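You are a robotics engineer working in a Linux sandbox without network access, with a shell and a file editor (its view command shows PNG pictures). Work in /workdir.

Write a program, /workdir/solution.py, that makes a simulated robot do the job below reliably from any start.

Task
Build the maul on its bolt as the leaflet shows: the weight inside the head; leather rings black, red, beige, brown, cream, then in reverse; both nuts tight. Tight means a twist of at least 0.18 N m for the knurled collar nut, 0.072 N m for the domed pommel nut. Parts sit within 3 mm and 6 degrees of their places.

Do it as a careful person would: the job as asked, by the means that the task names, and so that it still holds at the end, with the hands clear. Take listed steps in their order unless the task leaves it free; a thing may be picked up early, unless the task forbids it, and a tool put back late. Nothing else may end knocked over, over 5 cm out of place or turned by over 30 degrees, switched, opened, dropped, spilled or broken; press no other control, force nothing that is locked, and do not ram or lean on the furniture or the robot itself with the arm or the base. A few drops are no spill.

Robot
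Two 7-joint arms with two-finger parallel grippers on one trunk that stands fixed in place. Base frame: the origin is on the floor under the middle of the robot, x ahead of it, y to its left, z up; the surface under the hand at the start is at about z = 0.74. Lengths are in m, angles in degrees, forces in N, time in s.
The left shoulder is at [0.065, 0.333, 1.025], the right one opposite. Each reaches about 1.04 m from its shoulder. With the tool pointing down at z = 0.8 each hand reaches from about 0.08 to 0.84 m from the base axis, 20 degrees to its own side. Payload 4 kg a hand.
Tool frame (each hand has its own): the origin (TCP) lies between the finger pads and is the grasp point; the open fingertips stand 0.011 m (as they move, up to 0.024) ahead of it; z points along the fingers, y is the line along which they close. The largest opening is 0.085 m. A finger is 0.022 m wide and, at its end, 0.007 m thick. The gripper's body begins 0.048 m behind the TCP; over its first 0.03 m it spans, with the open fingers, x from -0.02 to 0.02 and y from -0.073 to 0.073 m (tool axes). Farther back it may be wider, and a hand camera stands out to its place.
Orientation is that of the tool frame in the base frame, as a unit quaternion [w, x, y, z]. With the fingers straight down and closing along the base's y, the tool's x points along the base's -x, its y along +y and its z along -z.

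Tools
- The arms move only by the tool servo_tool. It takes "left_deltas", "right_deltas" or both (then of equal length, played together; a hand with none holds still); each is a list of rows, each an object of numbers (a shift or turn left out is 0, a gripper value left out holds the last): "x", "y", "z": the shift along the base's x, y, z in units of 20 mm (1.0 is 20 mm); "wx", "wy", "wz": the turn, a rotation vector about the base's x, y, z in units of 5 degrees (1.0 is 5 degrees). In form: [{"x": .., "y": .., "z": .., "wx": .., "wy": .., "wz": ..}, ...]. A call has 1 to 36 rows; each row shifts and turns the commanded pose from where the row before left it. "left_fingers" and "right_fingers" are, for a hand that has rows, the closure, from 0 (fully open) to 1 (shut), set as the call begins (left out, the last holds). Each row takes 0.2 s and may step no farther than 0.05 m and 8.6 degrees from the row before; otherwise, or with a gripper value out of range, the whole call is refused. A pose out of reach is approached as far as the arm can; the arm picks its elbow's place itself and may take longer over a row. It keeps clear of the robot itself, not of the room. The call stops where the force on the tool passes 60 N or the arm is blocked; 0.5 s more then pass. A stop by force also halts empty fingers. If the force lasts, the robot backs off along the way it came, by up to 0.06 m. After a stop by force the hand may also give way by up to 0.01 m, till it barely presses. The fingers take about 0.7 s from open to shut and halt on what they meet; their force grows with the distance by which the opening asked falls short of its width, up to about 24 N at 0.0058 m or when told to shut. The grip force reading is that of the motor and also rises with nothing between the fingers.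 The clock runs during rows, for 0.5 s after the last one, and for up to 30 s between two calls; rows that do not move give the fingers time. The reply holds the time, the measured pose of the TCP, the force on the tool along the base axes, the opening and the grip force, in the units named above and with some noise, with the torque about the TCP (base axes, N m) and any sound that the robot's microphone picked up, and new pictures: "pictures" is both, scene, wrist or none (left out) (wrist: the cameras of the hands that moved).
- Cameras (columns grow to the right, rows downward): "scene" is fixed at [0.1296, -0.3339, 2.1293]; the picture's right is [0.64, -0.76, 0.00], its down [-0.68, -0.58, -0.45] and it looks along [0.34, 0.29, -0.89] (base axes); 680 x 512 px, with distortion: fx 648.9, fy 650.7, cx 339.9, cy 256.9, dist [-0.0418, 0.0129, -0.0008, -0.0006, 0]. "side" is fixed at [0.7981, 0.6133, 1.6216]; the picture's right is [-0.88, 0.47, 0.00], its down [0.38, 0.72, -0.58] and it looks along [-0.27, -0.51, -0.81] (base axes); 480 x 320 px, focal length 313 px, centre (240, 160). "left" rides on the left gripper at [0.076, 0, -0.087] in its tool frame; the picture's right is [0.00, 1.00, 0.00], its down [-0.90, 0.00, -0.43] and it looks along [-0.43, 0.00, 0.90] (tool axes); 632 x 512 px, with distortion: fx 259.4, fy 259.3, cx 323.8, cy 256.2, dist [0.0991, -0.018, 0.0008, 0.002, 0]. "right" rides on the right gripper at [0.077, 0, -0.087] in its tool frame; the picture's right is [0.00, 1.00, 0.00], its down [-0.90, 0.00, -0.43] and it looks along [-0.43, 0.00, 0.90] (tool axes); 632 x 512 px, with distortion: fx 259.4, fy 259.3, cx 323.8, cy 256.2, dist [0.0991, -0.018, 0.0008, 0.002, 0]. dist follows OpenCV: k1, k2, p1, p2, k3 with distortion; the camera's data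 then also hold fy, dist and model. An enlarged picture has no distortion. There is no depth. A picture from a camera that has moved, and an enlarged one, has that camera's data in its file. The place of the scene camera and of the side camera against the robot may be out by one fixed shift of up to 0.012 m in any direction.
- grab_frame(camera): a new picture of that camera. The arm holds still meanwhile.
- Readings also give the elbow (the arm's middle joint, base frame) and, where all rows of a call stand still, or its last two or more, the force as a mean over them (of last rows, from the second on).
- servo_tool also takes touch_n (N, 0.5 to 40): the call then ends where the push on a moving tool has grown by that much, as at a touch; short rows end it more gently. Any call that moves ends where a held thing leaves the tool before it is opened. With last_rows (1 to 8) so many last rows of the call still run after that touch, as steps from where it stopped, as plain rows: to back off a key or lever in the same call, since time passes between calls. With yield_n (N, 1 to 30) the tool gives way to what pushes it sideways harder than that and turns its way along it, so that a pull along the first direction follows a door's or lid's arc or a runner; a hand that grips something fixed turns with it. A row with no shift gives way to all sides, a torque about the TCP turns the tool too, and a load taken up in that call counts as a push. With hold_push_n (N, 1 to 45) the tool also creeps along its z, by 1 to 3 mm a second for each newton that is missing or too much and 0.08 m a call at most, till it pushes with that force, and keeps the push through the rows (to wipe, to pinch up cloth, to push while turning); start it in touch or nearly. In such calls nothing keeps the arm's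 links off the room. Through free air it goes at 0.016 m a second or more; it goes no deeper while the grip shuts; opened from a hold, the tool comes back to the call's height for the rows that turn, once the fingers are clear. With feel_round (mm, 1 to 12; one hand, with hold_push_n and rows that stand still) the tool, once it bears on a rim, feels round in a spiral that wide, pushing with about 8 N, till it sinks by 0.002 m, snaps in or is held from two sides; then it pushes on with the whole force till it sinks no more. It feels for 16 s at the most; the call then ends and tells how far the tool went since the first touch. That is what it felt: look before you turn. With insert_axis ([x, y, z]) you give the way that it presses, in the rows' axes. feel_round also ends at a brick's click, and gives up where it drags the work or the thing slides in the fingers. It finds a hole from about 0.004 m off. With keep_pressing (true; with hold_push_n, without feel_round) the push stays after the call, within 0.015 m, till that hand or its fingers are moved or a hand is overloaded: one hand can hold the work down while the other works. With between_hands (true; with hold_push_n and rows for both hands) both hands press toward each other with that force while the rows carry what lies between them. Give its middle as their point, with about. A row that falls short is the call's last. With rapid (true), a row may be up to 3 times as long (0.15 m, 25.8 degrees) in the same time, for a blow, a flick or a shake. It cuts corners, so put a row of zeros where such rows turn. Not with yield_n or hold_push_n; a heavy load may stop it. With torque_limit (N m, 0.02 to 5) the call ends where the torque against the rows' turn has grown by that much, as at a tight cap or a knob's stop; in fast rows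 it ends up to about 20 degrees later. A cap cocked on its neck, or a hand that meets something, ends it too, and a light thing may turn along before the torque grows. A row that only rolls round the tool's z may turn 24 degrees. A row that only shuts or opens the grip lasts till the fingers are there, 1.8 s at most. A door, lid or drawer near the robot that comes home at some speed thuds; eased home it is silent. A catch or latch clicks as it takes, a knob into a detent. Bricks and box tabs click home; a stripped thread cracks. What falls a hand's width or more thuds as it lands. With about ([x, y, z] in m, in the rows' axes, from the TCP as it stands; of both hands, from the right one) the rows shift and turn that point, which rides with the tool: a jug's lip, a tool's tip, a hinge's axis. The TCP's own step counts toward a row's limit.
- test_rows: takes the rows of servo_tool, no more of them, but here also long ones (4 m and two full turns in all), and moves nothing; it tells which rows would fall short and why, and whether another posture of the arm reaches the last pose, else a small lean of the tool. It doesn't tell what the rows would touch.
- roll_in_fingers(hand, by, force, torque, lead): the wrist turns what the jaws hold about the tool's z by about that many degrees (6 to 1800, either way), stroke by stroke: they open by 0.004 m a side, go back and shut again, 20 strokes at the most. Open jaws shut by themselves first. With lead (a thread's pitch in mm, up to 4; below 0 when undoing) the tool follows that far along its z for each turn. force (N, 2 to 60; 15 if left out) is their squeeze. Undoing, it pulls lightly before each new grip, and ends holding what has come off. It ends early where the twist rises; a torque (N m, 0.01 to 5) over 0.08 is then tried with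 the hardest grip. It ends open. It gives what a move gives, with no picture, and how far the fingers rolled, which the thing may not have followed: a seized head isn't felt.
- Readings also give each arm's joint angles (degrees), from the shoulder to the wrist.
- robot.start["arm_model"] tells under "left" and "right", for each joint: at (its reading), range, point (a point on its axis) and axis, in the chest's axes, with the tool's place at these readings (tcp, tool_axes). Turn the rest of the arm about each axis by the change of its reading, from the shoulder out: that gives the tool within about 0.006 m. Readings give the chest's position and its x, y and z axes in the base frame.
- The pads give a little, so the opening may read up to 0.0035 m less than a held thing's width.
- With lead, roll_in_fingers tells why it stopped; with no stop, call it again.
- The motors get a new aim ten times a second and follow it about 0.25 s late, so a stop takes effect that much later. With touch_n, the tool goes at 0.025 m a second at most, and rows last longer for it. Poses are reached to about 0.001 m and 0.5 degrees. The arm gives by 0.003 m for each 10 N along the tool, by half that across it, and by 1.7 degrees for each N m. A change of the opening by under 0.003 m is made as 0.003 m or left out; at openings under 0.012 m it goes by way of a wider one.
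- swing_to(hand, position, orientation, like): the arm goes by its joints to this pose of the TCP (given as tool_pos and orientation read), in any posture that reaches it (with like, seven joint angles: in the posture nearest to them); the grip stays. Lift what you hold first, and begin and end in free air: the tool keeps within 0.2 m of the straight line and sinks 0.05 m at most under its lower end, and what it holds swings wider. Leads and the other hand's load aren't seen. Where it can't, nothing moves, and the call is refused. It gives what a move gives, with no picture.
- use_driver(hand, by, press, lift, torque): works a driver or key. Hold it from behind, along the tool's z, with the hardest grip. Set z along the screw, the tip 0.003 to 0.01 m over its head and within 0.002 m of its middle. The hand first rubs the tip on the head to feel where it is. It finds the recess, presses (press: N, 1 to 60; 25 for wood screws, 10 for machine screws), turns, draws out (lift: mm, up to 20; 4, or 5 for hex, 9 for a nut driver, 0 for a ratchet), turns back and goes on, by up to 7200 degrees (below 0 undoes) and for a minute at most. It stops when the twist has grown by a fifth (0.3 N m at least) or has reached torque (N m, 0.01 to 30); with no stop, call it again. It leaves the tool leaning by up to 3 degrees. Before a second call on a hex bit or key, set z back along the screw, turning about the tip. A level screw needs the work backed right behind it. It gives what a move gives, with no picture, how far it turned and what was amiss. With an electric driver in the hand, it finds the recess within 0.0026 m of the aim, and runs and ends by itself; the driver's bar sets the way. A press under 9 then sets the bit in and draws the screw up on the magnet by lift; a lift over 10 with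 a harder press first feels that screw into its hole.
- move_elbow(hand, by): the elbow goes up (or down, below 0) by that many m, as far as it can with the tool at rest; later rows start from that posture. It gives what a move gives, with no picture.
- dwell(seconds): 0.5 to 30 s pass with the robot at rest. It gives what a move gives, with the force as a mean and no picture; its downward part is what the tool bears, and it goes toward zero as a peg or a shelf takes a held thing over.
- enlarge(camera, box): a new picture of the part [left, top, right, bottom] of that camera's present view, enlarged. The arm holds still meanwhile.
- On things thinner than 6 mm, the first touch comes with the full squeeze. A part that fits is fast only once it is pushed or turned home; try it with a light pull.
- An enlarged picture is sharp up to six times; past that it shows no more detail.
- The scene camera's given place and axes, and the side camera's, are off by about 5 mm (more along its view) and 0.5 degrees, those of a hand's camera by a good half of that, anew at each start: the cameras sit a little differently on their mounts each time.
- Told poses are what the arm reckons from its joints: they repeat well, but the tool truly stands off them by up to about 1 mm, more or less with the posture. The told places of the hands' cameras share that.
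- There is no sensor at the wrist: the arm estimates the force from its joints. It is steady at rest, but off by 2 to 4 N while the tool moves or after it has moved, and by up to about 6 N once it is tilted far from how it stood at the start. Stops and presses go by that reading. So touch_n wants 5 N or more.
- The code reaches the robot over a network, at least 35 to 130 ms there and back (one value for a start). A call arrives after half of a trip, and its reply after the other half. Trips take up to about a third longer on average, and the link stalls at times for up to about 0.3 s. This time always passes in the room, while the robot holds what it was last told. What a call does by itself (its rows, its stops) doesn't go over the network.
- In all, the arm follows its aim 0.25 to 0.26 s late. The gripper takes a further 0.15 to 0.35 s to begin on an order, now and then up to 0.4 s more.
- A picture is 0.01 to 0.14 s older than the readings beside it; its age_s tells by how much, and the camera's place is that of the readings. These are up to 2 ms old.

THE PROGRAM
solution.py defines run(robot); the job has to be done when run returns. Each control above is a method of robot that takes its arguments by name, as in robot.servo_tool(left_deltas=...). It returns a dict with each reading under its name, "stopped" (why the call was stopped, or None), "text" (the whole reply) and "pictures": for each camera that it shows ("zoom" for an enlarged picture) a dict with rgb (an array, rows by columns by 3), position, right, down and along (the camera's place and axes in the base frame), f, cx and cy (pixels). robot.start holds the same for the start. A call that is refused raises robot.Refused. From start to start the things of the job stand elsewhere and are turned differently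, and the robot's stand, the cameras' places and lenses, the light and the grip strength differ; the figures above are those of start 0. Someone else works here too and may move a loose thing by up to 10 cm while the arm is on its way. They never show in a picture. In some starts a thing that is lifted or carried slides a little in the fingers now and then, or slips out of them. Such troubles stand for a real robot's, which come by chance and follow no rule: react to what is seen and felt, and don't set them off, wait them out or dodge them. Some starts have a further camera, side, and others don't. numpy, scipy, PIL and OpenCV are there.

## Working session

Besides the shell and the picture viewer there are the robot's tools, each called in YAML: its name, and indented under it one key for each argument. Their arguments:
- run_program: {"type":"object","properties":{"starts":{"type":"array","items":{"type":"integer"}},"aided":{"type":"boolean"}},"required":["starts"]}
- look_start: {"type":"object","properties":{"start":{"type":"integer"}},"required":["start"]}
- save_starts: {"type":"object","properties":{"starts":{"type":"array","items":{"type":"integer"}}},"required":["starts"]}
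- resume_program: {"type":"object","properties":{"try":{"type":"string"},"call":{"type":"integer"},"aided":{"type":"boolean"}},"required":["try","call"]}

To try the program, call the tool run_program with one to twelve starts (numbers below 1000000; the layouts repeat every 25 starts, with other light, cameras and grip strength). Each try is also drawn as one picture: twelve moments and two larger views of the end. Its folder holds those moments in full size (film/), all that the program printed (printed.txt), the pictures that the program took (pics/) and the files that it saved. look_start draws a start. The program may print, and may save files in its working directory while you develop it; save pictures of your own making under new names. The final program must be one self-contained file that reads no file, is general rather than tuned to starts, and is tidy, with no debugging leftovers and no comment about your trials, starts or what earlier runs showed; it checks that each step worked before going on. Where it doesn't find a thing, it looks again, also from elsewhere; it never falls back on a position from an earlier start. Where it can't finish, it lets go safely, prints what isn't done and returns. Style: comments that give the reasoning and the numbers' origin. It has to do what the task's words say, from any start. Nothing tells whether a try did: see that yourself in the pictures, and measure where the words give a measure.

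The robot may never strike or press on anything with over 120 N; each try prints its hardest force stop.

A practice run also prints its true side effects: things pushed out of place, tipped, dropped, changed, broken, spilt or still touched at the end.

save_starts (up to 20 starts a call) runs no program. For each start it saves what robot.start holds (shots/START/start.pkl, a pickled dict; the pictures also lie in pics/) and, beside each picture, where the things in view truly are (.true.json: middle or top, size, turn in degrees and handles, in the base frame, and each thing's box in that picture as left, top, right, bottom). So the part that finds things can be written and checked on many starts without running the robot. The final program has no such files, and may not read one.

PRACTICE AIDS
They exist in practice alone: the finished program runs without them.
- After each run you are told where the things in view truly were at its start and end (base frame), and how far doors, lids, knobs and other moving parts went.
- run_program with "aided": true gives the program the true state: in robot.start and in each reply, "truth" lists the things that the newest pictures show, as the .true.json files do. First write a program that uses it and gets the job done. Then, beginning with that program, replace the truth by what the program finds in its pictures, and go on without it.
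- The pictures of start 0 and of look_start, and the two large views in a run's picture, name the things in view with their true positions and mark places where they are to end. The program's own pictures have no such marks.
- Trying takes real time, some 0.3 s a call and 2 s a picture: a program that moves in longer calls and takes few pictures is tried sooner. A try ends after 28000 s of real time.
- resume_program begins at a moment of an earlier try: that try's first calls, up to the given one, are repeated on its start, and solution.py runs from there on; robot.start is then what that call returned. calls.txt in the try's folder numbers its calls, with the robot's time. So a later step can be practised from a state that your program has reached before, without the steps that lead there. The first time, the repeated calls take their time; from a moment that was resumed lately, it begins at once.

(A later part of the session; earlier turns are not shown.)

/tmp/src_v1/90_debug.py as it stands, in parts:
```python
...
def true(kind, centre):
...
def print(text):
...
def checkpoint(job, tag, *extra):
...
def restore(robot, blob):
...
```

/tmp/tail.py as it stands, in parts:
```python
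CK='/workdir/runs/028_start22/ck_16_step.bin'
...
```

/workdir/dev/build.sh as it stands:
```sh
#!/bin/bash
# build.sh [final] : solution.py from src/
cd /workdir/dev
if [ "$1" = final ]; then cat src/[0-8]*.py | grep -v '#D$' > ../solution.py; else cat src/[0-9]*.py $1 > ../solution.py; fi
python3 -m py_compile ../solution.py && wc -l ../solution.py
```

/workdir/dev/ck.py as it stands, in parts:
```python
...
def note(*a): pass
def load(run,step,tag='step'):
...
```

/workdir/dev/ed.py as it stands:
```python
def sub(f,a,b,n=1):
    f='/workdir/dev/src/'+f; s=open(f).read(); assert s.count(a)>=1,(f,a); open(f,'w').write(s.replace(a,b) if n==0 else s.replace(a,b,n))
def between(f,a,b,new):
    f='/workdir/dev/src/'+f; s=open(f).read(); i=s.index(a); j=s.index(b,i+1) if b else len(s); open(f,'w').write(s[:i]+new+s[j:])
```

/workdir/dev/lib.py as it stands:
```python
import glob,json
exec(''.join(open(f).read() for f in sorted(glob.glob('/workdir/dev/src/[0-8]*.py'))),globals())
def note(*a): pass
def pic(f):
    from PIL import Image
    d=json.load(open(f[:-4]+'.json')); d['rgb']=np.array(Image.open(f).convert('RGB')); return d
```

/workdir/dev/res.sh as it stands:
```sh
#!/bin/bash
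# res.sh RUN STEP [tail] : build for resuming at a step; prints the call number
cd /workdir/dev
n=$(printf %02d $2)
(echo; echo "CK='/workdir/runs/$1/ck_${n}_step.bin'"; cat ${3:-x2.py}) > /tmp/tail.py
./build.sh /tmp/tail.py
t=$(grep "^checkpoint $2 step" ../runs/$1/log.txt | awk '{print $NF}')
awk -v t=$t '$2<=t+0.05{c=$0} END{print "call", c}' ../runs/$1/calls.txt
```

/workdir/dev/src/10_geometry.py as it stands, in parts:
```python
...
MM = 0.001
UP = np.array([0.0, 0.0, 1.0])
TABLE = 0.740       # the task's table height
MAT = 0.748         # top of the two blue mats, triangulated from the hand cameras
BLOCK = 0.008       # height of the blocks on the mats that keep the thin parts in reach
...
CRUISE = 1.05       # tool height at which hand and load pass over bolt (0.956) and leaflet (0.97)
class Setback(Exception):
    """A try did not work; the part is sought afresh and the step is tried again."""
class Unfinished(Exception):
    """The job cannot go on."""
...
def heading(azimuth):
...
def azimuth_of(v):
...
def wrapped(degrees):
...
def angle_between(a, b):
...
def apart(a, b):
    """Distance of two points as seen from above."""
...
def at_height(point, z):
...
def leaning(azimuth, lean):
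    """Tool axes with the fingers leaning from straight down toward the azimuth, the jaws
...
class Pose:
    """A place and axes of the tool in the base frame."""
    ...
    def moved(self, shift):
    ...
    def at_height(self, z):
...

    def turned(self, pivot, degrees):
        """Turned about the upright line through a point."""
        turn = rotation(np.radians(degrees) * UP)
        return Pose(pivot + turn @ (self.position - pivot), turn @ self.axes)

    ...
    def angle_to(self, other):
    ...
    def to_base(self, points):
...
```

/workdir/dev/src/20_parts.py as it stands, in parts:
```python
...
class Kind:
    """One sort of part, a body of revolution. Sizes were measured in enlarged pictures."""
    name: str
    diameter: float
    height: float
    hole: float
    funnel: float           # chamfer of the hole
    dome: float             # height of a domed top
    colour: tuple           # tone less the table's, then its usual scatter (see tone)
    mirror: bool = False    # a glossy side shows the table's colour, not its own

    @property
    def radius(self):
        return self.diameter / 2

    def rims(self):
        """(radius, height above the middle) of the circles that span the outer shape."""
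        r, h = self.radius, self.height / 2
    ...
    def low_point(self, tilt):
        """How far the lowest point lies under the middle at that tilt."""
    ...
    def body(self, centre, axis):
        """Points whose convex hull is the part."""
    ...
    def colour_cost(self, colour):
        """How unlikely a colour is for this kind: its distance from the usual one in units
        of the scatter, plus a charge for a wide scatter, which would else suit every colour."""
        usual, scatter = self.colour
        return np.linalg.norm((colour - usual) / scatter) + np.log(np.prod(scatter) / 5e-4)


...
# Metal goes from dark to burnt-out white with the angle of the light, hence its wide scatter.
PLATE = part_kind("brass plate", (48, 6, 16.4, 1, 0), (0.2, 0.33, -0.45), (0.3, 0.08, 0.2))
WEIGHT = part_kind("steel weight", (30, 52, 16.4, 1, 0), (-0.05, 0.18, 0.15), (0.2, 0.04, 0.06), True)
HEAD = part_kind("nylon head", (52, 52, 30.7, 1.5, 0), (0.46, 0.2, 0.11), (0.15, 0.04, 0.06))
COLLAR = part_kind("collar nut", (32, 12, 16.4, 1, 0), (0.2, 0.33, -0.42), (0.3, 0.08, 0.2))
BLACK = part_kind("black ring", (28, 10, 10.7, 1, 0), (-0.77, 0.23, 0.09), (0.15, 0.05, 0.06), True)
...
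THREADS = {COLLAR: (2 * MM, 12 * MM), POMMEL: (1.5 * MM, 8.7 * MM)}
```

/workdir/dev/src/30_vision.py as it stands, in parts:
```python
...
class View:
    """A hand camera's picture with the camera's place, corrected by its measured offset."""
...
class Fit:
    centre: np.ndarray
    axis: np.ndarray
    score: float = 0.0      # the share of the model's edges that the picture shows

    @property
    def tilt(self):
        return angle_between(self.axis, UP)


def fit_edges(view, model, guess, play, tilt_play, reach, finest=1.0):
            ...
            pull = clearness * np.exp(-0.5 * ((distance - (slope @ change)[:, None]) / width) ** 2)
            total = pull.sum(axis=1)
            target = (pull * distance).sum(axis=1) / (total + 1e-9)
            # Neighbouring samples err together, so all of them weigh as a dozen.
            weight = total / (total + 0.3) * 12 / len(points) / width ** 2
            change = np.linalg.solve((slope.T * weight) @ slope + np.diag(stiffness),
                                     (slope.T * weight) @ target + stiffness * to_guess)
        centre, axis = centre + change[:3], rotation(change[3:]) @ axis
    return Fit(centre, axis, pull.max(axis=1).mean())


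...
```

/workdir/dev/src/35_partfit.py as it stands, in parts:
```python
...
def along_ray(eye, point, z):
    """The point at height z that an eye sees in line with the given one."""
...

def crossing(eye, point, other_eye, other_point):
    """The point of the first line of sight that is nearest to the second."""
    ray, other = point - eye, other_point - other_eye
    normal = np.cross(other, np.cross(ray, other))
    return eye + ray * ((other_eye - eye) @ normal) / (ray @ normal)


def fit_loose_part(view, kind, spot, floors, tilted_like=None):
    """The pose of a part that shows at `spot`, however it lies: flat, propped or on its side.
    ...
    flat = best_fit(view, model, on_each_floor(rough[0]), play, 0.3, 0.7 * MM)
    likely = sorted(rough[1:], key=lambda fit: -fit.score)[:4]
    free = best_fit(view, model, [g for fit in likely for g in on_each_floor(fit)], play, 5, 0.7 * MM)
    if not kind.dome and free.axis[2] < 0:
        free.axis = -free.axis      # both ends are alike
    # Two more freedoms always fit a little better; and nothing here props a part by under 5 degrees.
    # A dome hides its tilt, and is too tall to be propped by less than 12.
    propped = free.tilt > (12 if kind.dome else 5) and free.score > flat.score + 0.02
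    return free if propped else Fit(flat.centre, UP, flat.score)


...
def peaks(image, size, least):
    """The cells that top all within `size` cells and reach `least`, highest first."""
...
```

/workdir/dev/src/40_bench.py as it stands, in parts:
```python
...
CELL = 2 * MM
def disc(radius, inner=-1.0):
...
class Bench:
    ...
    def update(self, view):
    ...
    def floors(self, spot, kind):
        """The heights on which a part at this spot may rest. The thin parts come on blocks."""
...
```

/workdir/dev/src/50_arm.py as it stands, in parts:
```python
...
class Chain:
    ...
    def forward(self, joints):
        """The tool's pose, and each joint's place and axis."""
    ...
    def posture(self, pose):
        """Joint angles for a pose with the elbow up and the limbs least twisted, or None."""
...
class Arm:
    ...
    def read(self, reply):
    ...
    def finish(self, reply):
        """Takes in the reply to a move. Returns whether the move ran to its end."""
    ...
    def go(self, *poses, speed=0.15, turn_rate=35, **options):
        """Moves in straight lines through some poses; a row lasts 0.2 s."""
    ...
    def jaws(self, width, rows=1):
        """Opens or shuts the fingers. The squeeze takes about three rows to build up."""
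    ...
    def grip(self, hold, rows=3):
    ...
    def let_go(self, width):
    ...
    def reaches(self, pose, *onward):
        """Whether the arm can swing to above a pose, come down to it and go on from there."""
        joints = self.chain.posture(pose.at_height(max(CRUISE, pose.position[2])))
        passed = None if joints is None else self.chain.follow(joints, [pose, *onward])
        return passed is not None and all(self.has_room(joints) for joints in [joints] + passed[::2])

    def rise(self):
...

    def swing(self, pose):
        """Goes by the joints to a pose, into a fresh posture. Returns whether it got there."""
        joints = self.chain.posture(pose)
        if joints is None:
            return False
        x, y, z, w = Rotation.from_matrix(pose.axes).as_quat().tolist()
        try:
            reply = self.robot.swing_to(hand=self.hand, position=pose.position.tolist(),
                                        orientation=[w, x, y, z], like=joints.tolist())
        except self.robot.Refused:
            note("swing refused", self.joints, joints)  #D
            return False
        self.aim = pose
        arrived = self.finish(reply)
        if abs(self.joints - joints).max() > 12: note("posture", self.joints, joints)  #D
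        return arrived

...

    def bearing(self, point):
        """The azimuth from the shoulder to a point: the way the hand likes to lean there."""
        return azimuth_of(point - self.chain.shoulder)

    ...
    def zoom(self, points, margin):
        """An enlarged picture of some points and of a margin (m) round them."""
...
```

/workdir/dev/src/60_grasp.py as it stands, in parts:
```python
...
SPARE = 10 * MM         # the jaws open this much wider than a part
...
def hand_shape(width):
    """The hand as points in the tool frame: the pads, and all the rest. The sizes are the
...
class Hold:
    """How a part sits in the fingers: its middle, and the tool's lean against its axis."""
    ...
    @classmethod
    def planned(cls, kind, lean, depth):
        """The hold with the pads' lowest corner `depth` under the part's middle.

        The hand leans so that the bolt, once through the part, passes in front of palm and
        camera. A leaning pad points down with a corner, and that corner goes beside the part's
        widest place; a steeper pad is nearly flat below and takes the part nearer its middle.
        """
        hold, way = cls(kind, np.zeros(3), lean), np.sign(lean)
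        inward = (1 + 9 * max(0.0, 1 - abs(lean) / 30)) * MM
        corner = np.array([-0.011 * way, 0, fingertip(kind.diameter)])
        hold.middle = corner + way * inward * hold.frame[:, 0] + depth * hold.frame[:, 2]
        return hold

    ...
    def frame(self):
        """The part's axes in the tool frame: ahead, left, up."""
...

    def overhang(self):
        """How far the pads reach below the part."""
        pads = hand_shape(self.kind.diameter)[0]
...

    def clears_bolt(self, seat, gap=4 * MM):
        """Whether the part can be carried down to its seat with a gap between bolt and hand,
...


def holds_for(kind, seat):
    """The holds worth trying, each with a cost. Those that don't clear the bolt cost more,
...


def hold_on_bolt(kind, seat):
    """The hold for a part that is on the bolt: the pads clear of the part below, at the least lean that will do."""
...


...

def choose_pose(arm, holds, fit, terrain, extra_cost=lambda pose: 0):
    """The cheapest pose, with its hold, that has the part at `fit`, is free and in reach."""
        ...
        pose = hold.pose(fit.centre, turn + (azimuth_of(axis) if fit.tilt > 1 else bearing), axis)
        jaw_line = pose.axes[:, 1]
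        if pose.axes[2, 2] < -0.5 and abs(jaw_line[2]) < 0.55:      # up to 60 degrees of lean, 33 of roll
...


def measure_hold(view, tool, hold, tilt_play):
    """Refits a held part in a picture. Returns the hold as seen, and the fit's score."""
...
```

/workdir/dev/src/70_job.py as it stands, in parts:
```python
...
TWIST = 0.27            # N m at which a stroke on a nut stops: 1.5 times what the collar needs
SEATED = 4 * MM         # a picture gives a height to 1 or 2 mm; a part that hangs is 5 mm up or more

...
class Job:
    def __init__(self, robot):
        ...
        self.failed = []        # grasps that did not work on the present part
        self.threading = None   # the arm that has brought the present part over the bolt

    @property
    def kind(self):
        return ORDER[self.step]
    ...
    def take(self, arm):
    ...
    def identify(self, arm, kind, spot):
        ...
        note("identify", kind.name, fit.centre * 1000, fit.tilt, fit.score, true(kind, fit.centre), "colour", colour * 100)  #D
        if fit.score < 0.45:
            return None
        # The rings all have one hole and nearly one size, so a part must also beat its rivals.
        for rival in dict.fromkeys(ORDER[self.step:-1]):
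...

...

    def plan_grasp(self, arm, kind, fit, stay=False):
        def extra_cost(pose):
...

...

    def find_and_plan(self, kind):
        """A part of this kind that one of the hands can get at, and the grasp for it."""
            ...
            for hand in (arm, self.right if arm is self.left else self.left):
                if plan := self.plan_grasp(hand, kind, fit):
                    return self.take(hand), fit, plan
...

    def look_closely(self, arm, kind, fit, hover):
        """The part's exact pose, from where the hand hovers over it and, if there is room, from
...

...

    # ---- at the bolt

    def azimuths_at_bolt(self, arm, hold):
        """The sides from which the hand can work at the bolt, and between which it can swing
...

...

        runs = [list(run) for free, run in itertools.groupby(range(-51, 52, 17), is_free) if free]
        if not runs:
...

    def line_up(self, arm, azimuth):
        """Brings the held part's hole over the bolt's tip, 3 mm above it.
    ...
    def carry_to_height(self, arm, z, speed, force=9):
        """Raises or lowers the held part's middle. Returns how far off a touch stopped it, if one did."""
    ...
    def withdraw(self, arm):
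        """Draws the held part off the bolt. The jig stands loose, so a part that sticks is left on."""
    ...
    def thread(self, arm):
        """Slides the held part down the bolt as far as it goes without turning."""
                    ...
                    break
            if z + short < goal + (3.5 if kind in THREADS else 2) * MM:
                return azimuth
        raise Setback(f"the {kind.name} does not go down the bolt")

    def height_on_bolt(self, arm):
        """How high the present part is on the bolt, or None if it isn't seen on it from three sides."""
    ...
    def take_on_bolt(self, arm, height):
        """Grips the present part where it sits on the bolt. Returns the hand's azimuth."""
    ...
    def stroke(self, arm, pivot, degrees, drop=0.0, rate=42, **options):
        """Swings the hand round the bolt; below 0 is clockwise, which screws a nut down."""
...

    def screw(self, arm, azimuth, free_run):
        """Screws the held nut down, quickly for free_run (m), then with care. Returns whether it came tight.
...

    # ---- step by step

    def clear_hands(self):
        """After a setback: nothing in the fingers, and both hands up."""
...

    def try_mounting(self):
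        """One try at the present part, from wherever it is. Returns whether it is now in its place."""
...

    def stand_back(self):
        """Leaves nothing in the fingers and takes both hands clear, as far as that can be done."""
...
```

```bash
cd /workdir/dev; cp -r src src_033; python3 - <<'E'
from ed import *
# colours
sub('20_parts.py','''    colour: tuple           # tone less the table's, then its usual scatter (see tone)
''','''    colour: tuple           # its usual tone or tones, less the table's (see tone)
    scatter: tuple          # how far single pictures stray from that
''')
between('20_parts.py','        usual, scatter = self.colour','PLATE = part_kind','''        distances = np.linalg.norm((colour - np.atleast_2d(self.colour)) / self.scatter, axis=1)
        return distances.min() + np.log(len(distances) * np.prod(self.scatter) / 5e-4)


def part_kind(name, millimetres, *looks):
    return Kind(name, *(size * MM for size in millimetres), *looks)


# Flat brass goes from deep yellow to burnt-out white with the angle of the light.
BRASS = ((0.15, 0.42, -0.62), (0.35, 0.32, -0.42), (0.45, 0.22, -0.15)), (0.25, 0.04, 0.12)
''')
sub('20_parts.py','(0.2, 0.33, -0.45), (0.3, 0.08, 0.2))','*BRASS)')
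sub('20_parts.py','(0.2, 0.33, -0.42), (0.3, 0.08, 0.2))','*BRASS)')
# fits remember the eye
sub('30_vision.py','''    score: float = 0.0      # the share of the model's edges that the picture shows
''','''    score: float = 0.0      # the share of the model's edges that the picture shows
    eye: np.ndarray = None  # where the picture was taken
''')
sub('30_vision.py','return Fit(centre, axis, pull.max(axis=1).mean())','return Fit(centre, axis, pull.max(axis=1).mean(), view.eye)')
sub('35_partfit.py','''    return free if propped else Fit(flat.centre, UP, flat.score)
''','''    return free if propped else Fit(flat.centre, UP, flat.score, view.eye)


def refit_loose_part(view, kind, fit):
    """A part's pose in a picture from elsewhere. The first picture left open what it lies on,
    so it is sought at each level along that picture's line of sight."""
    return max((fit_loose_part(view, kind, along_ray(fit.eye, fit.centre, z + kind.low_point(fit.tilt)), [z], fit.axis)
                for z in (TABLE, MAT, MAT + BLOCK)), key=lambda fit: fit.score)
''')
sub('35_partfit.py','''def crossing(eye, point, other_eye, other_point):
    """The point of the first line of sight that is nearest to the second."""
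    ray, other = point - eye, other_point - other_eye
    normal = np.cross(other, np.cross(ray, other))
    return eye + ray * ((other_eye - eye) @ normal) / (ray @ normal)
''','''def crossing(first, second):
    """The point on one fit's line of sight that is nearest to another's."""
    ray, other = first.centre - first.eye, second.centre - second.eye
    normal = np.cross(other, np.cross(ray, other))
    return first.eye + ray * ((second.eye - first.eye) @ normal) / (ray @ normal)
''')
# swing by halves
between('50_arm.py','    def swing(self, pose):','    def bearing(','''    def swing(self, pose, joints, halvings=3):
        """Goes by the joints to a pose and posture. Returns whether it got there."""
        x, y, z, w = Rotation.from_matrix(pose.axes).as_quat().tolist()
        try:
            reply = self.robot.swing_to(hand=self.hand, position=pose.position.tolist(),
                                        orientation=[w, x, y, z], like=joints.tolist())
        except self.robot.Refused:
            note("swing refused", halvings, self.joints, joints)  #D
            # With a load, the robot finds no way for some wide swings that it will make by halves.
            halfway = (self.joints + joints) / 2
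            stage = self.chain.forward(halfway)[0].at_least(CRUISE)
            return halvings > 0 and self.swing(stage, halfway, halvings - 1) and self.swing(pose, joints, halvings - 1)
        self.aim = pose
        return self.finish(reply)

    def travel(self, pose):
        """Goes straight up, across at cruising height into a fresh posture, and straight down."""
        self.rise()
        joints = self.chain.posture(pose.at_least(CRUISE))
        arrived = joints is not None and self.swing(pose.at_least(CRUISE), joints)
        if arrived and pose.position[2] < CRUISE:
            arrived = self.go(pose)
        if not arrived or np.linalg.norm(self.pose.position - pose.position) > 6 * MM:
            self.aim = self.pose
            raise Setback(f"the {self.hand} arm did not get to where it was sent")

    def shift_to(self, pose, speed=0.15):
        """Goes straight to a pose that is near, and over the top to any other."""
        if np.linalg.norm(pose.position - self.aim.position) < 0.1 and pose.angle_to(self.aim) < 16:
            self.go(pose, speed=speed)
        else:
            self.travel(pose)

''')
sub('50_arm.py','self.chain.posture(pose.at_height(max(CRUISE, pose.position[2])))','self.chain.posture(pose.at_least(CRUISE))')
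sub('10_geometry.py','''    def turned(self, pivot''','''    def at_least(self, z):
        return self.at_height(max(z, self.position[2]))

    def turned(self, pivot''')
# holds
sub('60_grasp.py','''    def planned(cls, kind, lean, depth):
        """The hold with the pads' lowest corner `depth` under the part's middle.
''','''    def planned(cls, kind, lean, depth, shy=0.0):
        """The hold with the pads' lowest corner `depth` under the part's middle.
''')
sub('60_grasp.py','''a steeper pad is nearly flat below and takes the part nearer its middle.
        """''','''a steeper pad is nearly flat below and takes the part nearer its middle.
        With `shy`, the pads slide back along their front edge and reach that much less far
        past the part's axis, as they must to keep off the table when it lies on its side.
        """''')
sub('60_grasp.py','''        inward = (1 + 9 * max(0.0, 1 - abs(lean) / 30)) * MM
''','''        inward = (1 + 9 * max(0.0, 1 - abs(lean) / 30)) * MM + shy
        depth += shy * np.tan(np.radians(abs(lean)))
''')
between('60_grasp.py','    def overhang(self):','    def clears_bolt','''    def overhang(self, on_side=False):
        """How far the pads reach below the part when it stands, or when it lies on its side."""
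        ahead, _, up = ((hand_shape(self.kind.diameter)[0] - self.middle) @ self.frame).T
        return (np.sign(self.lean) * ahead).max() - self.kind.radius if on_side else -up.min() - self.kind.height / 2

''')
between('60_grasp.py','def holds_for(','def hold_on_bolt','''def holds_for(kind, seat, on_side):
    """The holds worth trying, each with a cost. Those that don't clear the bolt cost more,
    since the part must then be set down and taken again; so do those that cover less of it."""
    deepest = 7 * MM if kind.height < 8 * MM else min(kind.height / 2 - 1.5 * MM, 6.5 * MM if kind.dome else 4.5 * MM)
    options = []
    for lean in (38, 50, 20, 0, -20, -35, -45):
        for less in np.arange(0, 9.1 * MM if on_side else deepest + 1.1 * MM, MM):
            hold = Hold.planned(kind, lean, deepest, shy=less) if on_side else Hold.planned(kind, lean, deepest - less)
            cost = (0 if hold.clears_bolt(seat, 9 * MM) else 3) + 0.5 * (lean == 50) + 0.3 * less / MM
            options.append((cost, hold))
    return options


''')
between('60_grasp.py','def choose_pose(','        jaw_line =','''def choose_pose(arm, holds, centre, tops, terrain, extra_cost=lambda pose: 0):
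    """The cheapest pose that is free and in reach, with its hold, that has the part's middle
    at `centre` and its top toward one of the directions `tops`."""
    kind, bearing = holds[0][1].kind, arm.bearing(centre)
    options = []
    for (cost, hold), top, turn in itertools.product(holds, tops, range(0, 360, 15)):
        # Counting from the tilt's direction brings in the poses whose jaws close level.
        pose = hold.pose(centre, turn + (azimuth_of(top) if angle_between(top, UP) > 1 else bearing), top)
''')
E
python3 - <<'E'
import sys; sys.path.insert(0,'/workdir/dev')
from ed import *
J='70_job.py'
sub(J,'''        self.threading = None   # the arm that has brought the present part over the bolt
''','''        self.threading = None   # the arm that has brought the present part over the bolt
        self.thread_left = 0.0  # how far the present nut has yet to run down, by the count of its turns
        self.new_top = None     # the way that the end faces which is to be the top of a nut laid on its side
''')
sub(J,'''        if fit.score < 0.45:
            return None
''','''        # The bare outline of a part on its side is matched by other things up to 0.42; only a
        # glossy part shows so little of its own.
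        if fit.score < (0.52 if fit.tilt > 50 and not kind.mirror else 0.45):
            return None
''')
between(J,'    def plan_grasp(','    def find_and_plan','''    def tops(self, fit):
        """The directions that may count as up when the present part is taken."""
        if fit.tilt > UPTURNED:
            return [-fit.axis]
        if fit.tilt < LYING or self.kind.dome:
            return [fit.axis]
        return [end for end in (fit.axis, -fit.axis) if self.new_top is None or end @ self.new_top >= 0]

    def plan_grasp(self, arm, fit, stay=False):
        def extra_cost(pose):
            again = sum(apart(pose.position, old.position) < 0.03 and pose.angle_to(old) < 20 for old in self.failed)
            return 1.5 * again + (2 if stay and pose.angle_to(arm.aim) > 10 else 0)

        holds = holds_for(self.kind, self.seat, LYING <= fit.tilt <= UPTURNED)
        if fit.tilt > UPTURNED:     # from less lean, laying it on its side would take the camera to the table
            holds = [(cost + 3 * (hold.lean != 50), hold) for cost, hold in holds]
        return choose_pose(arm, holds, fit.centre, self.tops(fit), self.terrain(self.kind, fit), extra_cost)

''')
sub(J,'self.plan_grasp(hand, kind, fit)','self.plan_grasp(hand, fit)')
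sub(J,'fit.tilt > 50 and not kind.mirror','fit.tilt > LYING and not kind.mirror')
between(J,'    def look_closely(','    # ---- at the bolt','''    def viewpoint(self, arm, fit, slant, like):
        """A free pose, as like another as may be, whose camera looks down on the present part
        from 0.21 m at a slant. The fingers then stay over 70 mm above it."""
        sight = 0.21 * leaning(0, slant)[:, 2]
        holds = [(0, Hold(self.kind, arm.mount.position + sight @ leaning(0, lean), lean)) for lean in (50, 38, 25) if lean < slant + 35]
        plan = choose_pose(arm, holds, fit.centre, [UP], self.terrain(self.kind, fit), lambda pose: pose.angle_to(like) / 15)
        if plan is None:
            raise Setback(f"there is no room for a close look at the {self.kind.name}")
        return plan[0]

    def look_closely(self, arm, fit, hover):
        """The present part's exact pose, from aslant and then from where the hand hovers over it.
        The two lines of sight cross at its height, and so tell what it lies on."""
        kind, sightings = self.kind, [fit]
        aslant = self.viewpoint(arm, fit, 28, hover)
        # A camera on the hand's lower side is too near to see all of the part.
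        above = hover if hover.axes[2, 0] > -0.1 else self.viewpoint(arm, fit, 6, aslant)
        for pose in (aslant, above):
            arm.shift_to(pose)
            view = arm.zoom(kind.body(fit.centre, fit.axis), 0.016)
            seen = refit_loose_part(view, kind, sightings[-1])
            note("closer", seen.centre * 1000, seen.tilt, seen.score, true(kind, seen.centre))  #D
            if seen.score < 0.38:
                raise Setback(f"the {kind.name} is no longer where it was")
            sightings.append(seen)
        foot = crossing(*sightings[1:])[2] - kind.low_point(seen.tilt)
        floor = min([TABLE, MAT] + self.bench.floors(seen.centre, kind), key=lambda z: abs(z - foot))
        note("  foot", foot * 1000, floor * 1000)  #D
        return fit_loose_part(view, kind, seen.centre, [floor if abs(floor - foot) < 4 * MM else foot], seen.axis)

    def pick(self):
        """Takes the present part up and looks at how it sits. Returns the arm if that will do
        for the bolt; else the part is set down so that it can be taken better."""
        kind = self.kind
        arm, fit, (pose, hold) = self.find_and_plan(kind)
        self.hint = fit.centre
        arm.jaws(kind.diameter + SPARE)
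        fit = self.look_closely(arm, fit, pose.moved(0.055 * UP))
        note("final", fit.centre * 1000, fit.tilt, fit.score, true(kind, fit.centre))  #D
        if not (plan := self.plan_grasp(arm, fit, stay=True)):
            raise Setback(f"there is no room round the {kind.name}")
        pose, hold = plan
        note("grasp", arm.hand, "az", wrapped(azimuth_of(pose.axes[:, 1]) + 90 - arm.bearing(fit.centre)), "lean", hold.lean, "roll", pose.axes[2, 1], "overhang", hold.overhang() * 1000)  #D
        self.failed.append(pose)
        arm.shift_to(pose.moved(0.045 * UP), speed=0.06)
        if not arm.go(arm.aim.moved(-0.045 * UP), speed=0.025, touch_n=9) and arm.pose.position[2] > pose.position[2] + 1.5 * MM:
            raise Setback(f"the fingers met something beside the {kind.name}")
        arm.grip(hold)
        self.tall.pop(kind, None)
        arm.go(arm.aim.moved(0.05 * UP), speed=0.06)
        self.failed.pop()
        self.new_top = None
        if fit.tilt > UPTURNED:
            self.set_down(arm, on_side=True)
            return None
        view = arm.zoom(arm.pose.to_base(kind.body(hold.middle, hold.frame[:, 2])), 0.008)
        seen, score = measure_hold(view, arm.pose, hold, 4)
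        note("in hand", (seen.middle - hold.middle) @ hold.frame * 1000, seen.lean, score, "w", arm.width, true(kind, arm.pose.to_base(seen.middle)))  #D
        if score > 0.3:
            arm.load = seen
            # A dome hides its tilt, so it is sure to sit straight only if it was taken standing.
            if seen.clears_bolt(self.seat) and not (kind.dome and fit.tilt > 0):
                return arm
        self.set_down(arm)
        return None

    def set_down(self, arm, on_side=False):
        """Puts the part in hand on a free, level spot: upright, or on its side. One hold can
        tip a part by a quarter turn at most, so turning it over goes by way of its side."""
        hold, bench = arm.load, self.bench
        room = ndimage.distance_transform_edt(~(bench.thing | bench.fixed | bench.jig)) * CELL
        level = cv2.dilate(bench.floor, disc(0.04)) == cv2.erode(bench.floor, disc(0.04))
        handy = bench.bolt + [-0.1, arm.chain.side * 0.15, 0]
        merit = np.where(level, np.minimum(room, 0.075), 0) - 0.1 * np.linalg.norm(bench.points - at_height(handy, MAT), axis=2)
        lift = (hold.kind.radius if on_side else hold.kind.height / 2) + max(hold.overhang(on_side) + MM, 0.5 * MM)
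        terrain = self.terrain()
        for cell in peaks(merit, 20, 0.0)[:8]:
            centre = at_height(bench.points[cell], bench.floor[cell] + lift)
            # Lying across the arm, the part can be taken from either end.
            tops = [heading(arm.bearing(centre) + turn) for turn in (90, -90, 65, -65)] if on_side else [UP]
            if plan := choose_pose(arm, [(0, hold)], centre + MM * UP, tops, terrain):
                break
        else:
            raise Setback(f"there is no room to set the {hold.kind.name} down")
        note("set down at", centre, "lean", hold.lean, "side", on_side)  #D
        arm.travel(plan[0].moved(0.03 * UP))
        self.hint = centre
        arm.go(plan[0].moved(-1.5 * MM * UP), speed=0.02, touch_n=7)
        self.new_top = -arm.pose.axes @ hold.frame[:, 2] if on_side else None
        arm.let_go(hold.kind.diameter + SPARE)
        arm.go(arm.aim.moved(0.05 * UP), speed=0.08)

''')
sub(J,'''SEATED = 4 * MM ''','''LYING, UPTURNED = 50, 120       # tilts past which a part is on its side, and a dome on its top
SEATED = 4 * MM ''')
between(J,'    def screw(self','    # ---- step by step','''    def turn_nut(self, arm, degrees, rate, limit):
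        """One stroke on the held nut, following it down its thread, and the fingers open.
        Returns the angle turned, and whether the twist stopped it."""
        pitch, before, centre = THREADS[self.kind][0], arm.pose, arm.pose.to_base(arm.load.middle)
        drop = np.clip(centre[2] - self.seat, 0, pitch * degrees / 360)
        free = self.stroke(arm, centre, -degrees, drop, rate, torque_limit=limit)
        turned = before.angle_to(arm.pose)
        self.thread_left -= pitch * turned / 360
        if not free: note("stroke z", centre[2] * 1000, "left", self.thread_left * 1000, (THREADS[self.kind][1] - self.thread_left) / pitch * 360, turned, free, rate)  #D
        arm.let_go(self.kind.diameter + SPARE)
        return turned, not free

    def screw(self, arm, azimuth):
        """Screws the held nut down until it is tight. Returns whether the twist was felt.

        The bolt stands too far out of the collar for the wrist's roll, and an upright hand
        doesn't reach the top of a far bolt. So the whole hand swings round it, stroke by stroke.
        """
        kind, pitch = self.kind, THREADS[self.kind][0]
        low, high = self.azimuths_at_bolt(arm, hold_on_bolt(kind, self.seat))[[0, -1]]

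        def regrip(azimuth, run_up=0):
            self.regrip(arm, at_height(self.tips[arm], self.seat + max(self.thread_left, 0)), azimuth, run_up)

        while self.thread_left > MM:
            # A quick stroke has only a guard against jamming: the joints' friction reads as up to 0.5 N m.
            turned, stopped = self.turn_nut(arm, azimuth - low, 42, 0.8)
            if stopped and turned < 8:
                break
            azimuth = high
            regrip(azimuth)
        felt = 0
        for count in range(40):
            if arm.load is None:
                # The twist reads true only once the joints move the stroke's way: hence a run-up.
                azimuth = max(high - 17 * (1 + count % 3), low + 11)
                regrip(azimuth, run_up=6)
            turned, stopped = self.turn_nut(arm, min(azimuth - low, 30), 10, TWIST)
            # That friction stops a quarter of the slow strokes on a loose nut, seldom early. On a tight one
            # most stop, and in the rest the pads slip. So stops are tallied, and weighed with the count of turns.
            felt = felt + (2 if turned < 8 else 1) if stopped else max(felt - 1, 0)
            if felt >= (6 if self.thread_left < -pitch / 12 else 12):
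                break
        else:
            return False
        if kind is COLLAR:
            # Its 0.18 N m is too near the reading's error to trust the stops alone. A last stroke takes
            # up the bolt's 6 degrees of play in the jig and goes on till the pads slip, at about 0.4 N m.
            regrip(max((low + high) / 2, low + 16))
            self.turn_nut(arm, 16, 20, 0.8)
        return True

''')
between(J,'    def try_mounting(self):','    def stand_back','''    def put_on(self):
        """Brings the present part from the table onto the bolt; a nut is given its first stroke."""
        self.threading = None
        if (arm := self.pick()) is None:
            return
        azimuth = self.thread(arm)
        if self.kind in THREADS:
            self.thread_left = THREADS[self.kind][1]
            self.turn_nut(arm, azimuth - self.azimuths_at_bolt(arm, arm.load)[0], 42, 0.8)
        else:
            arm.let_go(self.kind.diameter + SPARE)

    def advance(self):
        """Looks where the present part is and takes it a stage further. Returns whether it is in its place."""
        kind, arm = self.kind, self.threading
        height = None if arm is None else self.height_on_bolt(self.take(arm))
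        if height is None:
            self.put_on()
        elif kind in THREADS and height < self.seat + self.thread_left - 1.5 * SEATED:
            # It has fallen past its thread, so it is the wrong way up; its two ends look alike.
            self.take_on_bolt(arm, height)
            self.withdraw(arm)
            self.set_down(arm, on_side=True)
        elif kind in THREADS and not (self.tight and height < self.seat + SEATED):
            self.thread_left = max(self.thread_left, height - self.seat - SEATED)
            azimuth = self.take_on_bolt(arm, height)
            checkpoint(self, "screw", arm.hand, azimuth)  #D
            self.tight = self.screw(arm, azimuth)
        elif height > self.seat + SEATED:
            self.take_on_bolt(arm, height)
            self.carry_to_height(arm, self.seat, 0.008, 12)
            arm.let_go(kind.diameter + SPARE)
        else:
            return True
        return False

    def mount(self):
        """Puts the next part on."""
        self.hint = self.tall[self.kind].centre if self.kind in self.tall else None
        self.failed, self.threading, self.new_top, self.tight = [], None, None, False
        troubled = False
        for _ in range(16):
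            try:
                if troubled:
                    self.clear_hands()
                    troubled = False
                if self.advance():
                    return
            except Setback as setback:
                print(f"Trying again: {setback}.")
                troubled = True
        raise Unfinished(f"the {self.kind.name} would not go on")

''')
sub(J,'''        self.new_top = None     # the way''','''        self.tight = False      # whether the twist has been felt on it
        self.new_top = None     # the way''')
E
./build.sh; sed -n '/def regrip/,/def turn_nut/p' src/70_job.py
```

```text
1721 ../solution.py
    def regrip(self, arm, centre, azimuth, run_up=0):
        """Swings the open hand back round the nut and grips it again."""
        hold, now = hold_on_bolt(self.kind, self.seat), azimuth_of(arm.aim.axes[:, 2])
        arm.go(hold.pose(centre, now))
        self.stroke(arm, centre, wrapped(azimuth - now) + run_up)
        if run_up:
            arm.go(hold.pose(centre, azimuth))
        arm.grip(hold, rows=2)

    def turn_nut(self, arm, degrees, rate, limit):
        def regrip(azimuth, run_up=0):
            self.regrip(arm, at_height(self.tips[arm], self.seat + max(self.thread_left, 0)), azimuth, run_up)

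        while self.thread_left > MM:
            # A quick stroke has only a guard against jamming: the joints' friction reads as up to 0.5 N m.
            turned, stopped = self.turn_nut(arm, azimuth - low, 42, 0.8)
            if stopped and turned < 8:
                break
            azimuth = high
            regrip(azimuth)
        felt = 0
        for count in range(40):
            if arm.load is None:
                # The twist reads true only once the joints move the stroke's way: hence a run-up.
                azimuth = max(high - 17 * (1 + count % 3), low + 11)
                regrip(azimuth, run_up=6)
            turned, stopped = self.turn_nut(arm, min(azimuth - low, 30), 10, TWIST)
            # That friction stops a quarter of the slow strokes on a loose nut, seldom early. On a tight one
            # most stop, and in the rest the pads slip. So stops are tallied, and weighed with the count of turns.
            felt = felt + (2 if turned < 8 else 1) if stopped else max(felt - 1, 0)
            if felt >= (6 if self.thread_left < -pitch / 12 else 12):
                break
        else:
            return False
        if kind is COLLAR:
            # Its 0.18 N m is too near the reading's error to trust the stops alone. A last stroke takes
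            # up the bolt's 6 degrees of play in the jig and goes on till the pads slip, at about 0.4 N m.
            regrip(max((low + high) / 2, low + 16))
            self.turn_nut(arm, 16, 20, 0.8)
        return True

    # ---- step by step

    def clear_hands(self):
        """After a setback: nothing in the fingers, and both hands up."""
        for arm in self.arms:
            if arm.load and arm is self.threading:
                if arm.load.kind in THREADS:
                    arm.let_go(arm.load.kind.diameter + SPARE)
                else:
                    self.withdraw(arm)
            if arm.load:
                self.set_down(arm)
            if arm.aim.position[2] < CRUISE - MM:
                arm.let_go(max(arm.width, (self.kind.diameter if self.step < len(ORDER) else 0) + SPARE))
                arm.rise()

    def put_on(self):
        """Brings the present part from the table onto the bolt; a nut is given its first stroke."""
        self.threading = None
        if (arm := self.pick()) is None:
            return
        azimuth = self.thread(arm)
        if self.kind in THREADS:
            self.thread_left = THREADS[self.kind][1]
            self.turn_nut(arm, azimuth - self.azimuths_at_bolt(arm, arm.load)[0], 42, 0.8)
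        else:
            arm.let_go(self.kind.diameter + SPARE)

    def advance(self):
        """Looks where the present part is and takes it a stage further. Returns whether it is in its place."""
        kind, arm = self.kind, self.threading
        height = None if arm is None else self.height_on_bolt(self.take(arm))
        if height is None:
            self.put_on()
        elif kind in THREADS and height < self.seat + self.thread_left - 1.5 * SEATED:
            # It has fallen past its thread, so it is the wrong way up; its two ends look alike.
            self.take_on_bolt(arm, height)
            self.withdraw(arm)
            self.set_down(arm, on_side=True)
        elif kind in THREADS and not (self.tight and height < self.seat + SEATED):
            self.thread_left = max(self.thread_left, height - self.seat - SEATED)
            azimuth = self.take_on_bolt(arm, height)
            checkpoint(self, "screw", arm.hand, azimuth)  #D
            self.tight = self.screw(arm, azimuth)
        elif height > self.seat + SEATED:
            self.take_on_bolt(arm, height)
            self.carry_to_height(arm, self.seat, 0.008, 12)
            arm.let_go(kind.diameter + SPARE)
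        else:
            return True
        return False

    def mount(self):
        """Puts the next part on."""
        self.hint = self.tall[self.kind].centre if self.kind in self.tall else None
        self.failed, self.threading, self.new_top, self.tight = [], None, None, False
        troubled = False
        for _ in range(16):
            try:
                if troubled:
                    self.clear_hands()
                    troubled = False
                if self.advance():
                    return
            except Setback as setback:
                print(f"Trying again: {setback}.")
                troubled = True
        raise Unfinished(f"the {self.kind.name} would not go on")

    def stand_back(self):
        """Leaves nothing in the fingers and takes both hands clear, as far as that can be done."""
        for _ in range(3):
            try:
                self.clear_hands()
                for arm in self.arms:
                    self.park(arm)
                return
            except (Setback, self.robot.Refused) as trouble:
                print(f"While standing back: {trouble}.")

    def build(self):
        self.survey()
        for kind in (HEAD, WEIGHT):
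            self.find(kind)
        self.assemble()

    def assemble(self):
        while self.step < len(ORDER):
            note("=====", self.step, ORDER[self.step].name, self.left.reply["t"], self.right.reply["t"])  #D
            checkpoint(self, "step")  #D
            self.mount()
            self.step += 1


def run(robot):
    job = Job(robot)
    try:
        job.build()
        print("The maul is built and both nuts are tight.")
    except (Unfinished, Setback, robot.Refused) as trouble:
        print(f"Stopped: {trouble}. Not on the bolt: {', '.join(kind.name for kind in ORDER[job.step:])}.")
    job.stand_back()
```

```bash
cd /workdir/dev; python3 - <<'E'
from ed import *
J='70_job.py'
between(J,'    def regrip(self, arm, centre','    def turn_nut','''    def regrip(self, arm, azimuth, run_up=0):
        """Swings the open hand back round the nut and grips it again."""
        centre = at_height(self.tips[arm], self.seat + max(self.thread_left, 0))
        hold, now = hold_on_bolt(self.kind, self.seat), azimuth_of(arm.aim.axes[:, 2])
        arm.go(hold.pose(centre, now))
        self.stroke(arm, centre, wrapped(azimuth - now) + run_up)
        if run_up:
            arm.go(hold.pose(centre, azimuth))
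        arm.grip(hold, rows=2)

''')
between(J,'    def screw(self','    # ---- step by step','''    def screw(self, arm, azimuth):
        """Screws the held nut down until it is tight.

        The bolt stands too far out of the collar for the wrist's roll, and an upright hand
        doesn't reach the top of a far bolt. So the whole hand swings round it, stroke by stroke.
        """
        kind, pitch = self.kind, THREADS[self.kind][0]
        low, high = self.azimuths_at_bolt(arm, hold_on_bolt(kind, self.seat))[[0, -1]]
        # A quick stroke has only a guard against jamming: the joints' friction reads as up to 0.5 N m.
        while self.thread_left > MM and self.turn_nut(arm, azimuth - low, 42, 0.8)[0] > 8:
            azimuth = high
            self.regrip(arm, azimuth)
        # That friction also stops a quarter of the slow strokes on a loose nut, though seldom at once.
        # On a tight nut most strokes stop, and in the rest the pads slip. So the stops are tallied, and
        # the more the count of turns says that the nut is home, the fewer of them it takes.
        felt, places = 0, itertools.cycle((17, 34, 51))
        while felt < np.interp(self.thread_left / pitch, (-2, -1 / 12, 0), (0, 6, 12)):
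            if arm.load is None:
                # The twist reads true only once the joints move the stroke's way: hence a run-up.
                azimuth = max(high - next(places), low + 11)
                self.regrip(arm, azimuth, run_up=6)
            turned, stopped = self.turn_nut(arm, min(azimuth - low, 30), 10, TWIST)
            felt = felt + (2 if turned < 8 else 1) if stopped else max(felt - 1, 0)
        if kind is COLLAR:
            # Its 0.18 N m is too near the reading's error to trust the stops alone. A last stroke takes
            # up the bolt's 6 degrees of play in the jig and goes on till the pads slip, at about 0.4 N m.
            self.regrip(arm, (low + high) / 2)
            self.turn_nut(arm, 16, 20, 0.8)
        self.tight = True

''')
sub(J,'''            self.tight = self.screw(arm, azimuth)
''','''            self.screw(arm, azimuth)
''')
sub(J,'''            self.thread_left = max(self.thread_left, height - self.seat - SEATED)
''','''            self.thread_left, self.tight = max(self.thread_left, height - self.seat - SEATED), False
''')
sub(J,'''        self.tight = False      # whether the twist has been felt on it
''','''        self.tight = False      # whether it has been tightened
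''')
between(J,'        runs = [list(run)','    def line_up','''        run = max((list(run) for free, run in itertools.groupby(range(-51, 52, 17), is_free) if free), key=len, default=[])
        if len(run) < (3 if hold.kind in THREADS else 1):
            raise Setback("the hand has no room at the bolt")
        return bearing + np.array(run)

    def bolt_azimuth(self, arm, hold):
        """The handiest of those sides that leaves, for a nut, room for a first stroke."""
        azimuths = self.azimuths_at_bolt(arm, hold)[2 if hold.kind in THREADS else 0:]
        return min(azimuths, key=lambda azimuth: abs(azimuth - arm.bearing(self.tips[arm])))

''')
between(J,'            if arm.load and arm is self.threading:','            if arm.load:\n','''            if arm.load and arm is self.threading:
                kind, height = arm.load.kind, arm.pose.to_base(arm.load.middle)[2]
                if kind in THREADS and height < self.seat + THREADS[kind][1] + 2 * MM:
                    arm.let_go(kind.diameter + SPARE)       # it is on its thread
                else:
                    self.withdraw(arm)
''')
sub(J,'''        azimuth = self.thread(arm)
        if self.kind in THREADS:
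            self.thread_left = THREADS[self.kind][1]
            self.turn_nut(arm, azimuth - self.azimuths_at_bolt(arm, arm.load)[0], 42, 0.8)
        else:
''','''        if self.kind in THREADS:
            self.thread_left, self.tight = THREADS[self.kind][1], False
            self.thread(arm)
            self.turn_nut(arm, 34, 42, 0.8)
        else:
            self.thread(arm)
''')
sub(J,'''            if z + short < goal + (3.5 if kind in THREADS else 2) * MM:
                return azimuth
''','''            if z + short < goal + (3.5 if kind in THREADS else 2) * MM:
                return
''')
sub(J,'''        self.failed, self.threading, self.new_top, self.tight = [], None, None, False
        troubled = False
        for _ in range(16):''','''        self.failed, self.threading, self.new_top = [], None, None
        troubled = False
        for _ in range(20):''')
sub(J,'''                print(f"While standing back: {trouble}.")
''','''                print(f"While standing back: {trouble}.")
        for arm in self.arms:
            if arm.load:        # no place was found for it, so it goes onto whatever is under the hand
                kind, arm.load = arm.load.kind, None
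                arm.go(arm.aim.at_height(TABLE), speed=0.025, touch_n=7)
                arm.jaws(kind.diameter + SPARE)
                arm.go(arm.aim.at_least(CRUISE))
''')
E
cat > x3.py <<'E'

def run(robot):
    job, extra = restore(robot, open(CK, "rb").read())
    job.thread_left = 0; job.tight = False
    try:
        job.mount()
    except Unfinished as e: print(str(e))
E
cat > t2.py <<'E'
from ck import *
import time
for run,wide,z in (('033_start5','245_left','246_zoom'),('033_start3','247_left','248_zoom'),('033_start18','227_left','228_zoom')):
    job=load(run,1); arm=job.left; job.new_top=None
    job.wide=View(pic(f'/workdir/runs/{run}/pics/{wide}.png'),arm.offset); job.bench.update(job.wide)
    c={'033_start5':[.696,-.010,.755],'033_start3':[.634,-.030,.755],'033_start18':[.627,.186,.755]}[run]
    fit=Fit(np.array(c),heading(90-1))
    t=time.time(); p=job.plan_grasp(arm,fit); print(run,time.time()-t, p and (p[1].lean,p[1].middle*1000,p[1].overhang(True),p[0].axes[:,2].round(2),p[0].axes[:,0].round(2)))
    a=job.viewpoint(arm,fit,28,p[0].moved(.055*UP)); b=job.viewpoint(arm,fit,6,a); print(a.position.round(3),a.axes[:,2].round(2),b.position.round(3),b.axes[:,2].round(2),time.time()-t)
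E
OMP_NUM_THREADS=1 python3 t2.py; ./res.sh 033_start5 1 x3.py
```

```text
033_start5 0.35339856147766113 (50, array([ 0.86860674,  0.        , 21.48945159]), np.float64(-0.006858672586896137), array([ 0.19, -0.65, -0.74]), array([ 0.18,  0.76, -0.62]))
[ 0.584 -0.079  0.829] [ 0.36  0.22 -0.91] [ 0.65  -0.039  0.852] [ 0.36  0.22 -0.91] 0.5711700916290283
033_start3 0.32398104667663574 (50, array([-6.9100124 ,  0.        , 21.48945159]), np.float64(-0.0018586725868961363), array([-0.01, -0.64, -0.77]), array([ 0.01,  0.77, -0.64]))
[ 0.538 -0.118  0.829] [ 0.31  0.29 -0.91] [ 0.581 -0.041  0.852] [ 0.41  0.09 -0.91] 0.5180485248565674
033_start18 0.32582640647888184 (50, array([-6.9100124 ,  0.        , 21.48945159]), np.float64(-0.0018586725868961363), array([-0.01, -0.64, -0.77]), array([ 0.01,  0.77, -0.64]))
[0.562 0.072 0.829] [ 0.21  0.37 -0.91] [0.58  0.158 0.852] [ 0.37  0.21 -0.91] 0.5032951831817627
1731 ../solution.py
call 77 109.9 s enlarge
```

```bash
cd /workdir/dev; python3 - <<'E'
from ed import *
J='70_job.py'
between(J,'        aslant = self.viewpoint(arm, fit, 28, hover)','            arm.shift_to(pose)','''        if hover.axes[2, 0] < -0.1:     # a camera on the hand's lower side is too near to see all of the part
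            hover = self.viewpoint(arm, fit, 6, Pose(hover.position, leaning(arm.bearing(fit.centre), 38)))
        for pose in (self.viewpoint(arm, fit, 28, hover), hover):
''')
E
./res.sh 033_start5 1 x3.py;  for s in 3 18; do t=$(grep "^checkpoint 1 step" ../runs/033_start$s/log.txt | awk '{print $NF}'); awk -v t=$t '$2<=t+0.05{c=$0} END{print "call", c}' ../runs/033_start$s/calls.txt; done
```

```text
1730 ../solution.py
call 77 109.9 s enlarge
call 95 150.9 s enlarge
call 76 113.7 s servo_tool
```

resume_program:
  try: "033_start5"
  call: 77
  aided: true

```text
start 5: the program ran to its end; ended at 165 s after 32 calls; force stops 0; side effects: none; picture: runs/037_start5/film.png
truly, at the start (base frame, m): brass head plate middle [0.675, 0.225, 0.759], turned -90.0 degrees; nylon head middle [0.776, 0.035, 0.774], turned 95.0 degrees; brass head plate middle [0.765, 0.145, 0.759], turned -90.0 degrees; steel weight middle [0.696, -0.01, 0.755], turned 179.0 degrees; black leather ring middle [0.554, -0.466, 0.753], turned 169.0 degrees; red leather ring middle [0.445, 0.035, 0.745], turned -38.0 degrees; beige leather ring middle [0.785, -0.253, 0.751], turned 78.0 degrees; brown leather ring middle [0.797, 0.217, 0.753], turned -130.0 degrees; cream leather ring middle [0.742, -0.33, 0.753], turned -80.0 degrees; cream leather ring middle [0.489, 0.094, 0.745], turned -21.0 degrees; brown leather ring middle [0.543, -0.275, 0.753], turned -54.0 degrees; beige leather ring middle [0.667, -0.363, 0.753], turned -86.0 degrees; red leather ring middle [0.415, -0.355, 0.745], turned 7.0 degrees; black leather ring middle [0.421, 0.161, 0.745], turned 49.0 degrees; butt washer middle [0.675, -0.465, 0.758], turned -90.0 degrees; knurled collar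 nut middle [0.703, 0.112, 0.754], turned 29.0 degrees
truly, at the end (base frame, m): brass head plate middle [0.675, -0.121, 0.767], turned -117.0 degrees; nylon head middle [0.776, 0.035, 0.774], turned 95.0 degrees; brass head plate middle [0.765, 0.145, 0.759], turned -90.0 degrees; steel weight middle [0.675, -0.121, 0.796], turned 6.0 degrees; black leather ring middle [0.554, -0.466, 0.753], turned 169.0 degrees; red leather ring middle [0.445, 0.035, 0.745], turned -38.0 degrees; beige leather ring middle [0.785, -0.253, 0.751], turned 78.0 degrees; brown leather ring middle [0.797, 0.217, 0.753], turned -130.0 degrees; cream leather ring middle [0.742, -0.33, 0.753], turned -80.0 degrees; cream leather ring middle [0.489, 0.094, 0.745], turned -21.0 degrees; brown leather ring middle [0.543, -0.275, 0.753], turned -54.0 degrees; beige leather ring middle [0.667, -0.363, 0.753], turned -86.0 degrees; red leather ring middle [0.415, -0.355, 0.745], turned 7.0 degrees; black leather ring middle [0.421, 0.161, 0.745], turned 49.0 degrees; butt washer middle [0.675, -0.465, 0.758], turned -90.0 degrees; knurled collar nut middle [0.703, 0.112, 0.754], turned 29.0 degrees
```

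```bash
cd /workdir/runs; cut -c1-160 $(ls -d 0* | tail -1)/log.txt
```

```text
identify steel weight [694.6 -8.0 764.3] 87.9 0.499 {err -1.4 2.0 9.3 tilt 90 yaw 179.0} colour [-10.7 18.7 14.2]
closer [695.6 -10.6 754.9] 88.9 0.769 {err -0.4 -0.6 -0.1 tilt 90 yaw 179.0}
closer [695.8 -10.3 754.2] 89.2 0.766 {err -0.2 -0.3 -0.8 tilt 90 yaw 179.0}
  foot 739.6 740.0
final [695.8 -10.3 754.4] 89.0 0.746 {err -0.2 -0.3 -0.6 tilt 90 yaw 179.0}
grasp left az 117.6 lean 50 roll 0.259 overhang -14.3
in hand [-0.8 -0.1 0.1] 50.6 0.761 w 0.0296 {err 0.9 -0.9 0.1 tilt 90 yaw 179.0}
swing refused 3 [11.4 41.7 -3.3 58.8 -37.6 62.0 -84.1] [35.7 34.9 -0.3 78.3 -1.0 16.2 1.5]
line up [0.0 -0.0 -0.1] 50.6 0.825 tip [-0.0 -0.2 0.0] 0.896
  lowered 976.5 short 0 F [3.0 -0.6 -2.1] {err -18.0 15.5 -17.1 tilt 179 yaw 5.0}
  lowered 869.0 short 0 F [3.0 1.7 -3.0] {err -17.6 15.4 -123.3 tilt 179 yaw 5.0}
  lowered 861.0 short 0 F [0.6 -0.9 -0.5] {err -17.5 15.6 -131.5 tilt 179 yaw 5.0}
  lowered 796.7 short 0 F [5.0 1.0 -0.5] {err -18.0 15.7 -197.0 tilt 179 yaw 5.0}
on bolt [-0.6 -0.7 0.1] 0.597 {err -0.7 -0.3 0.1 tilt 180 yaw 6.0}
```

```bash
cd /workdir/dev; cat > x5.py <<'E'

def loop(job):
    troubled = False
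    for _ in range(20):
        try:
            if troubled: job.clear_hands(); troubled = False
            if job.advance(): return
        except Setback as s:
            print(f"Trying again: {s}."); troubled = True

def run(robot):
    job, extra = restore(robot, open('/workdir/runs/033_start1/ck_04_screw.bin', "rb").read())
    for a in job.arms: a.read(robot.start); a.aim = a.pose
    arm = job.left
    job.thread_left = 12 * MM; job.tight = False; job.new_top = None; job.failed = []
    arm.load = Hold.planned(COLLAR, 50, 4.5 * MM)
    job.turn_nut(arm, 34, 42, 0.8)
    loop(job)
E
./build.sh x5.py
```

```text
1739 ../solution.py
```

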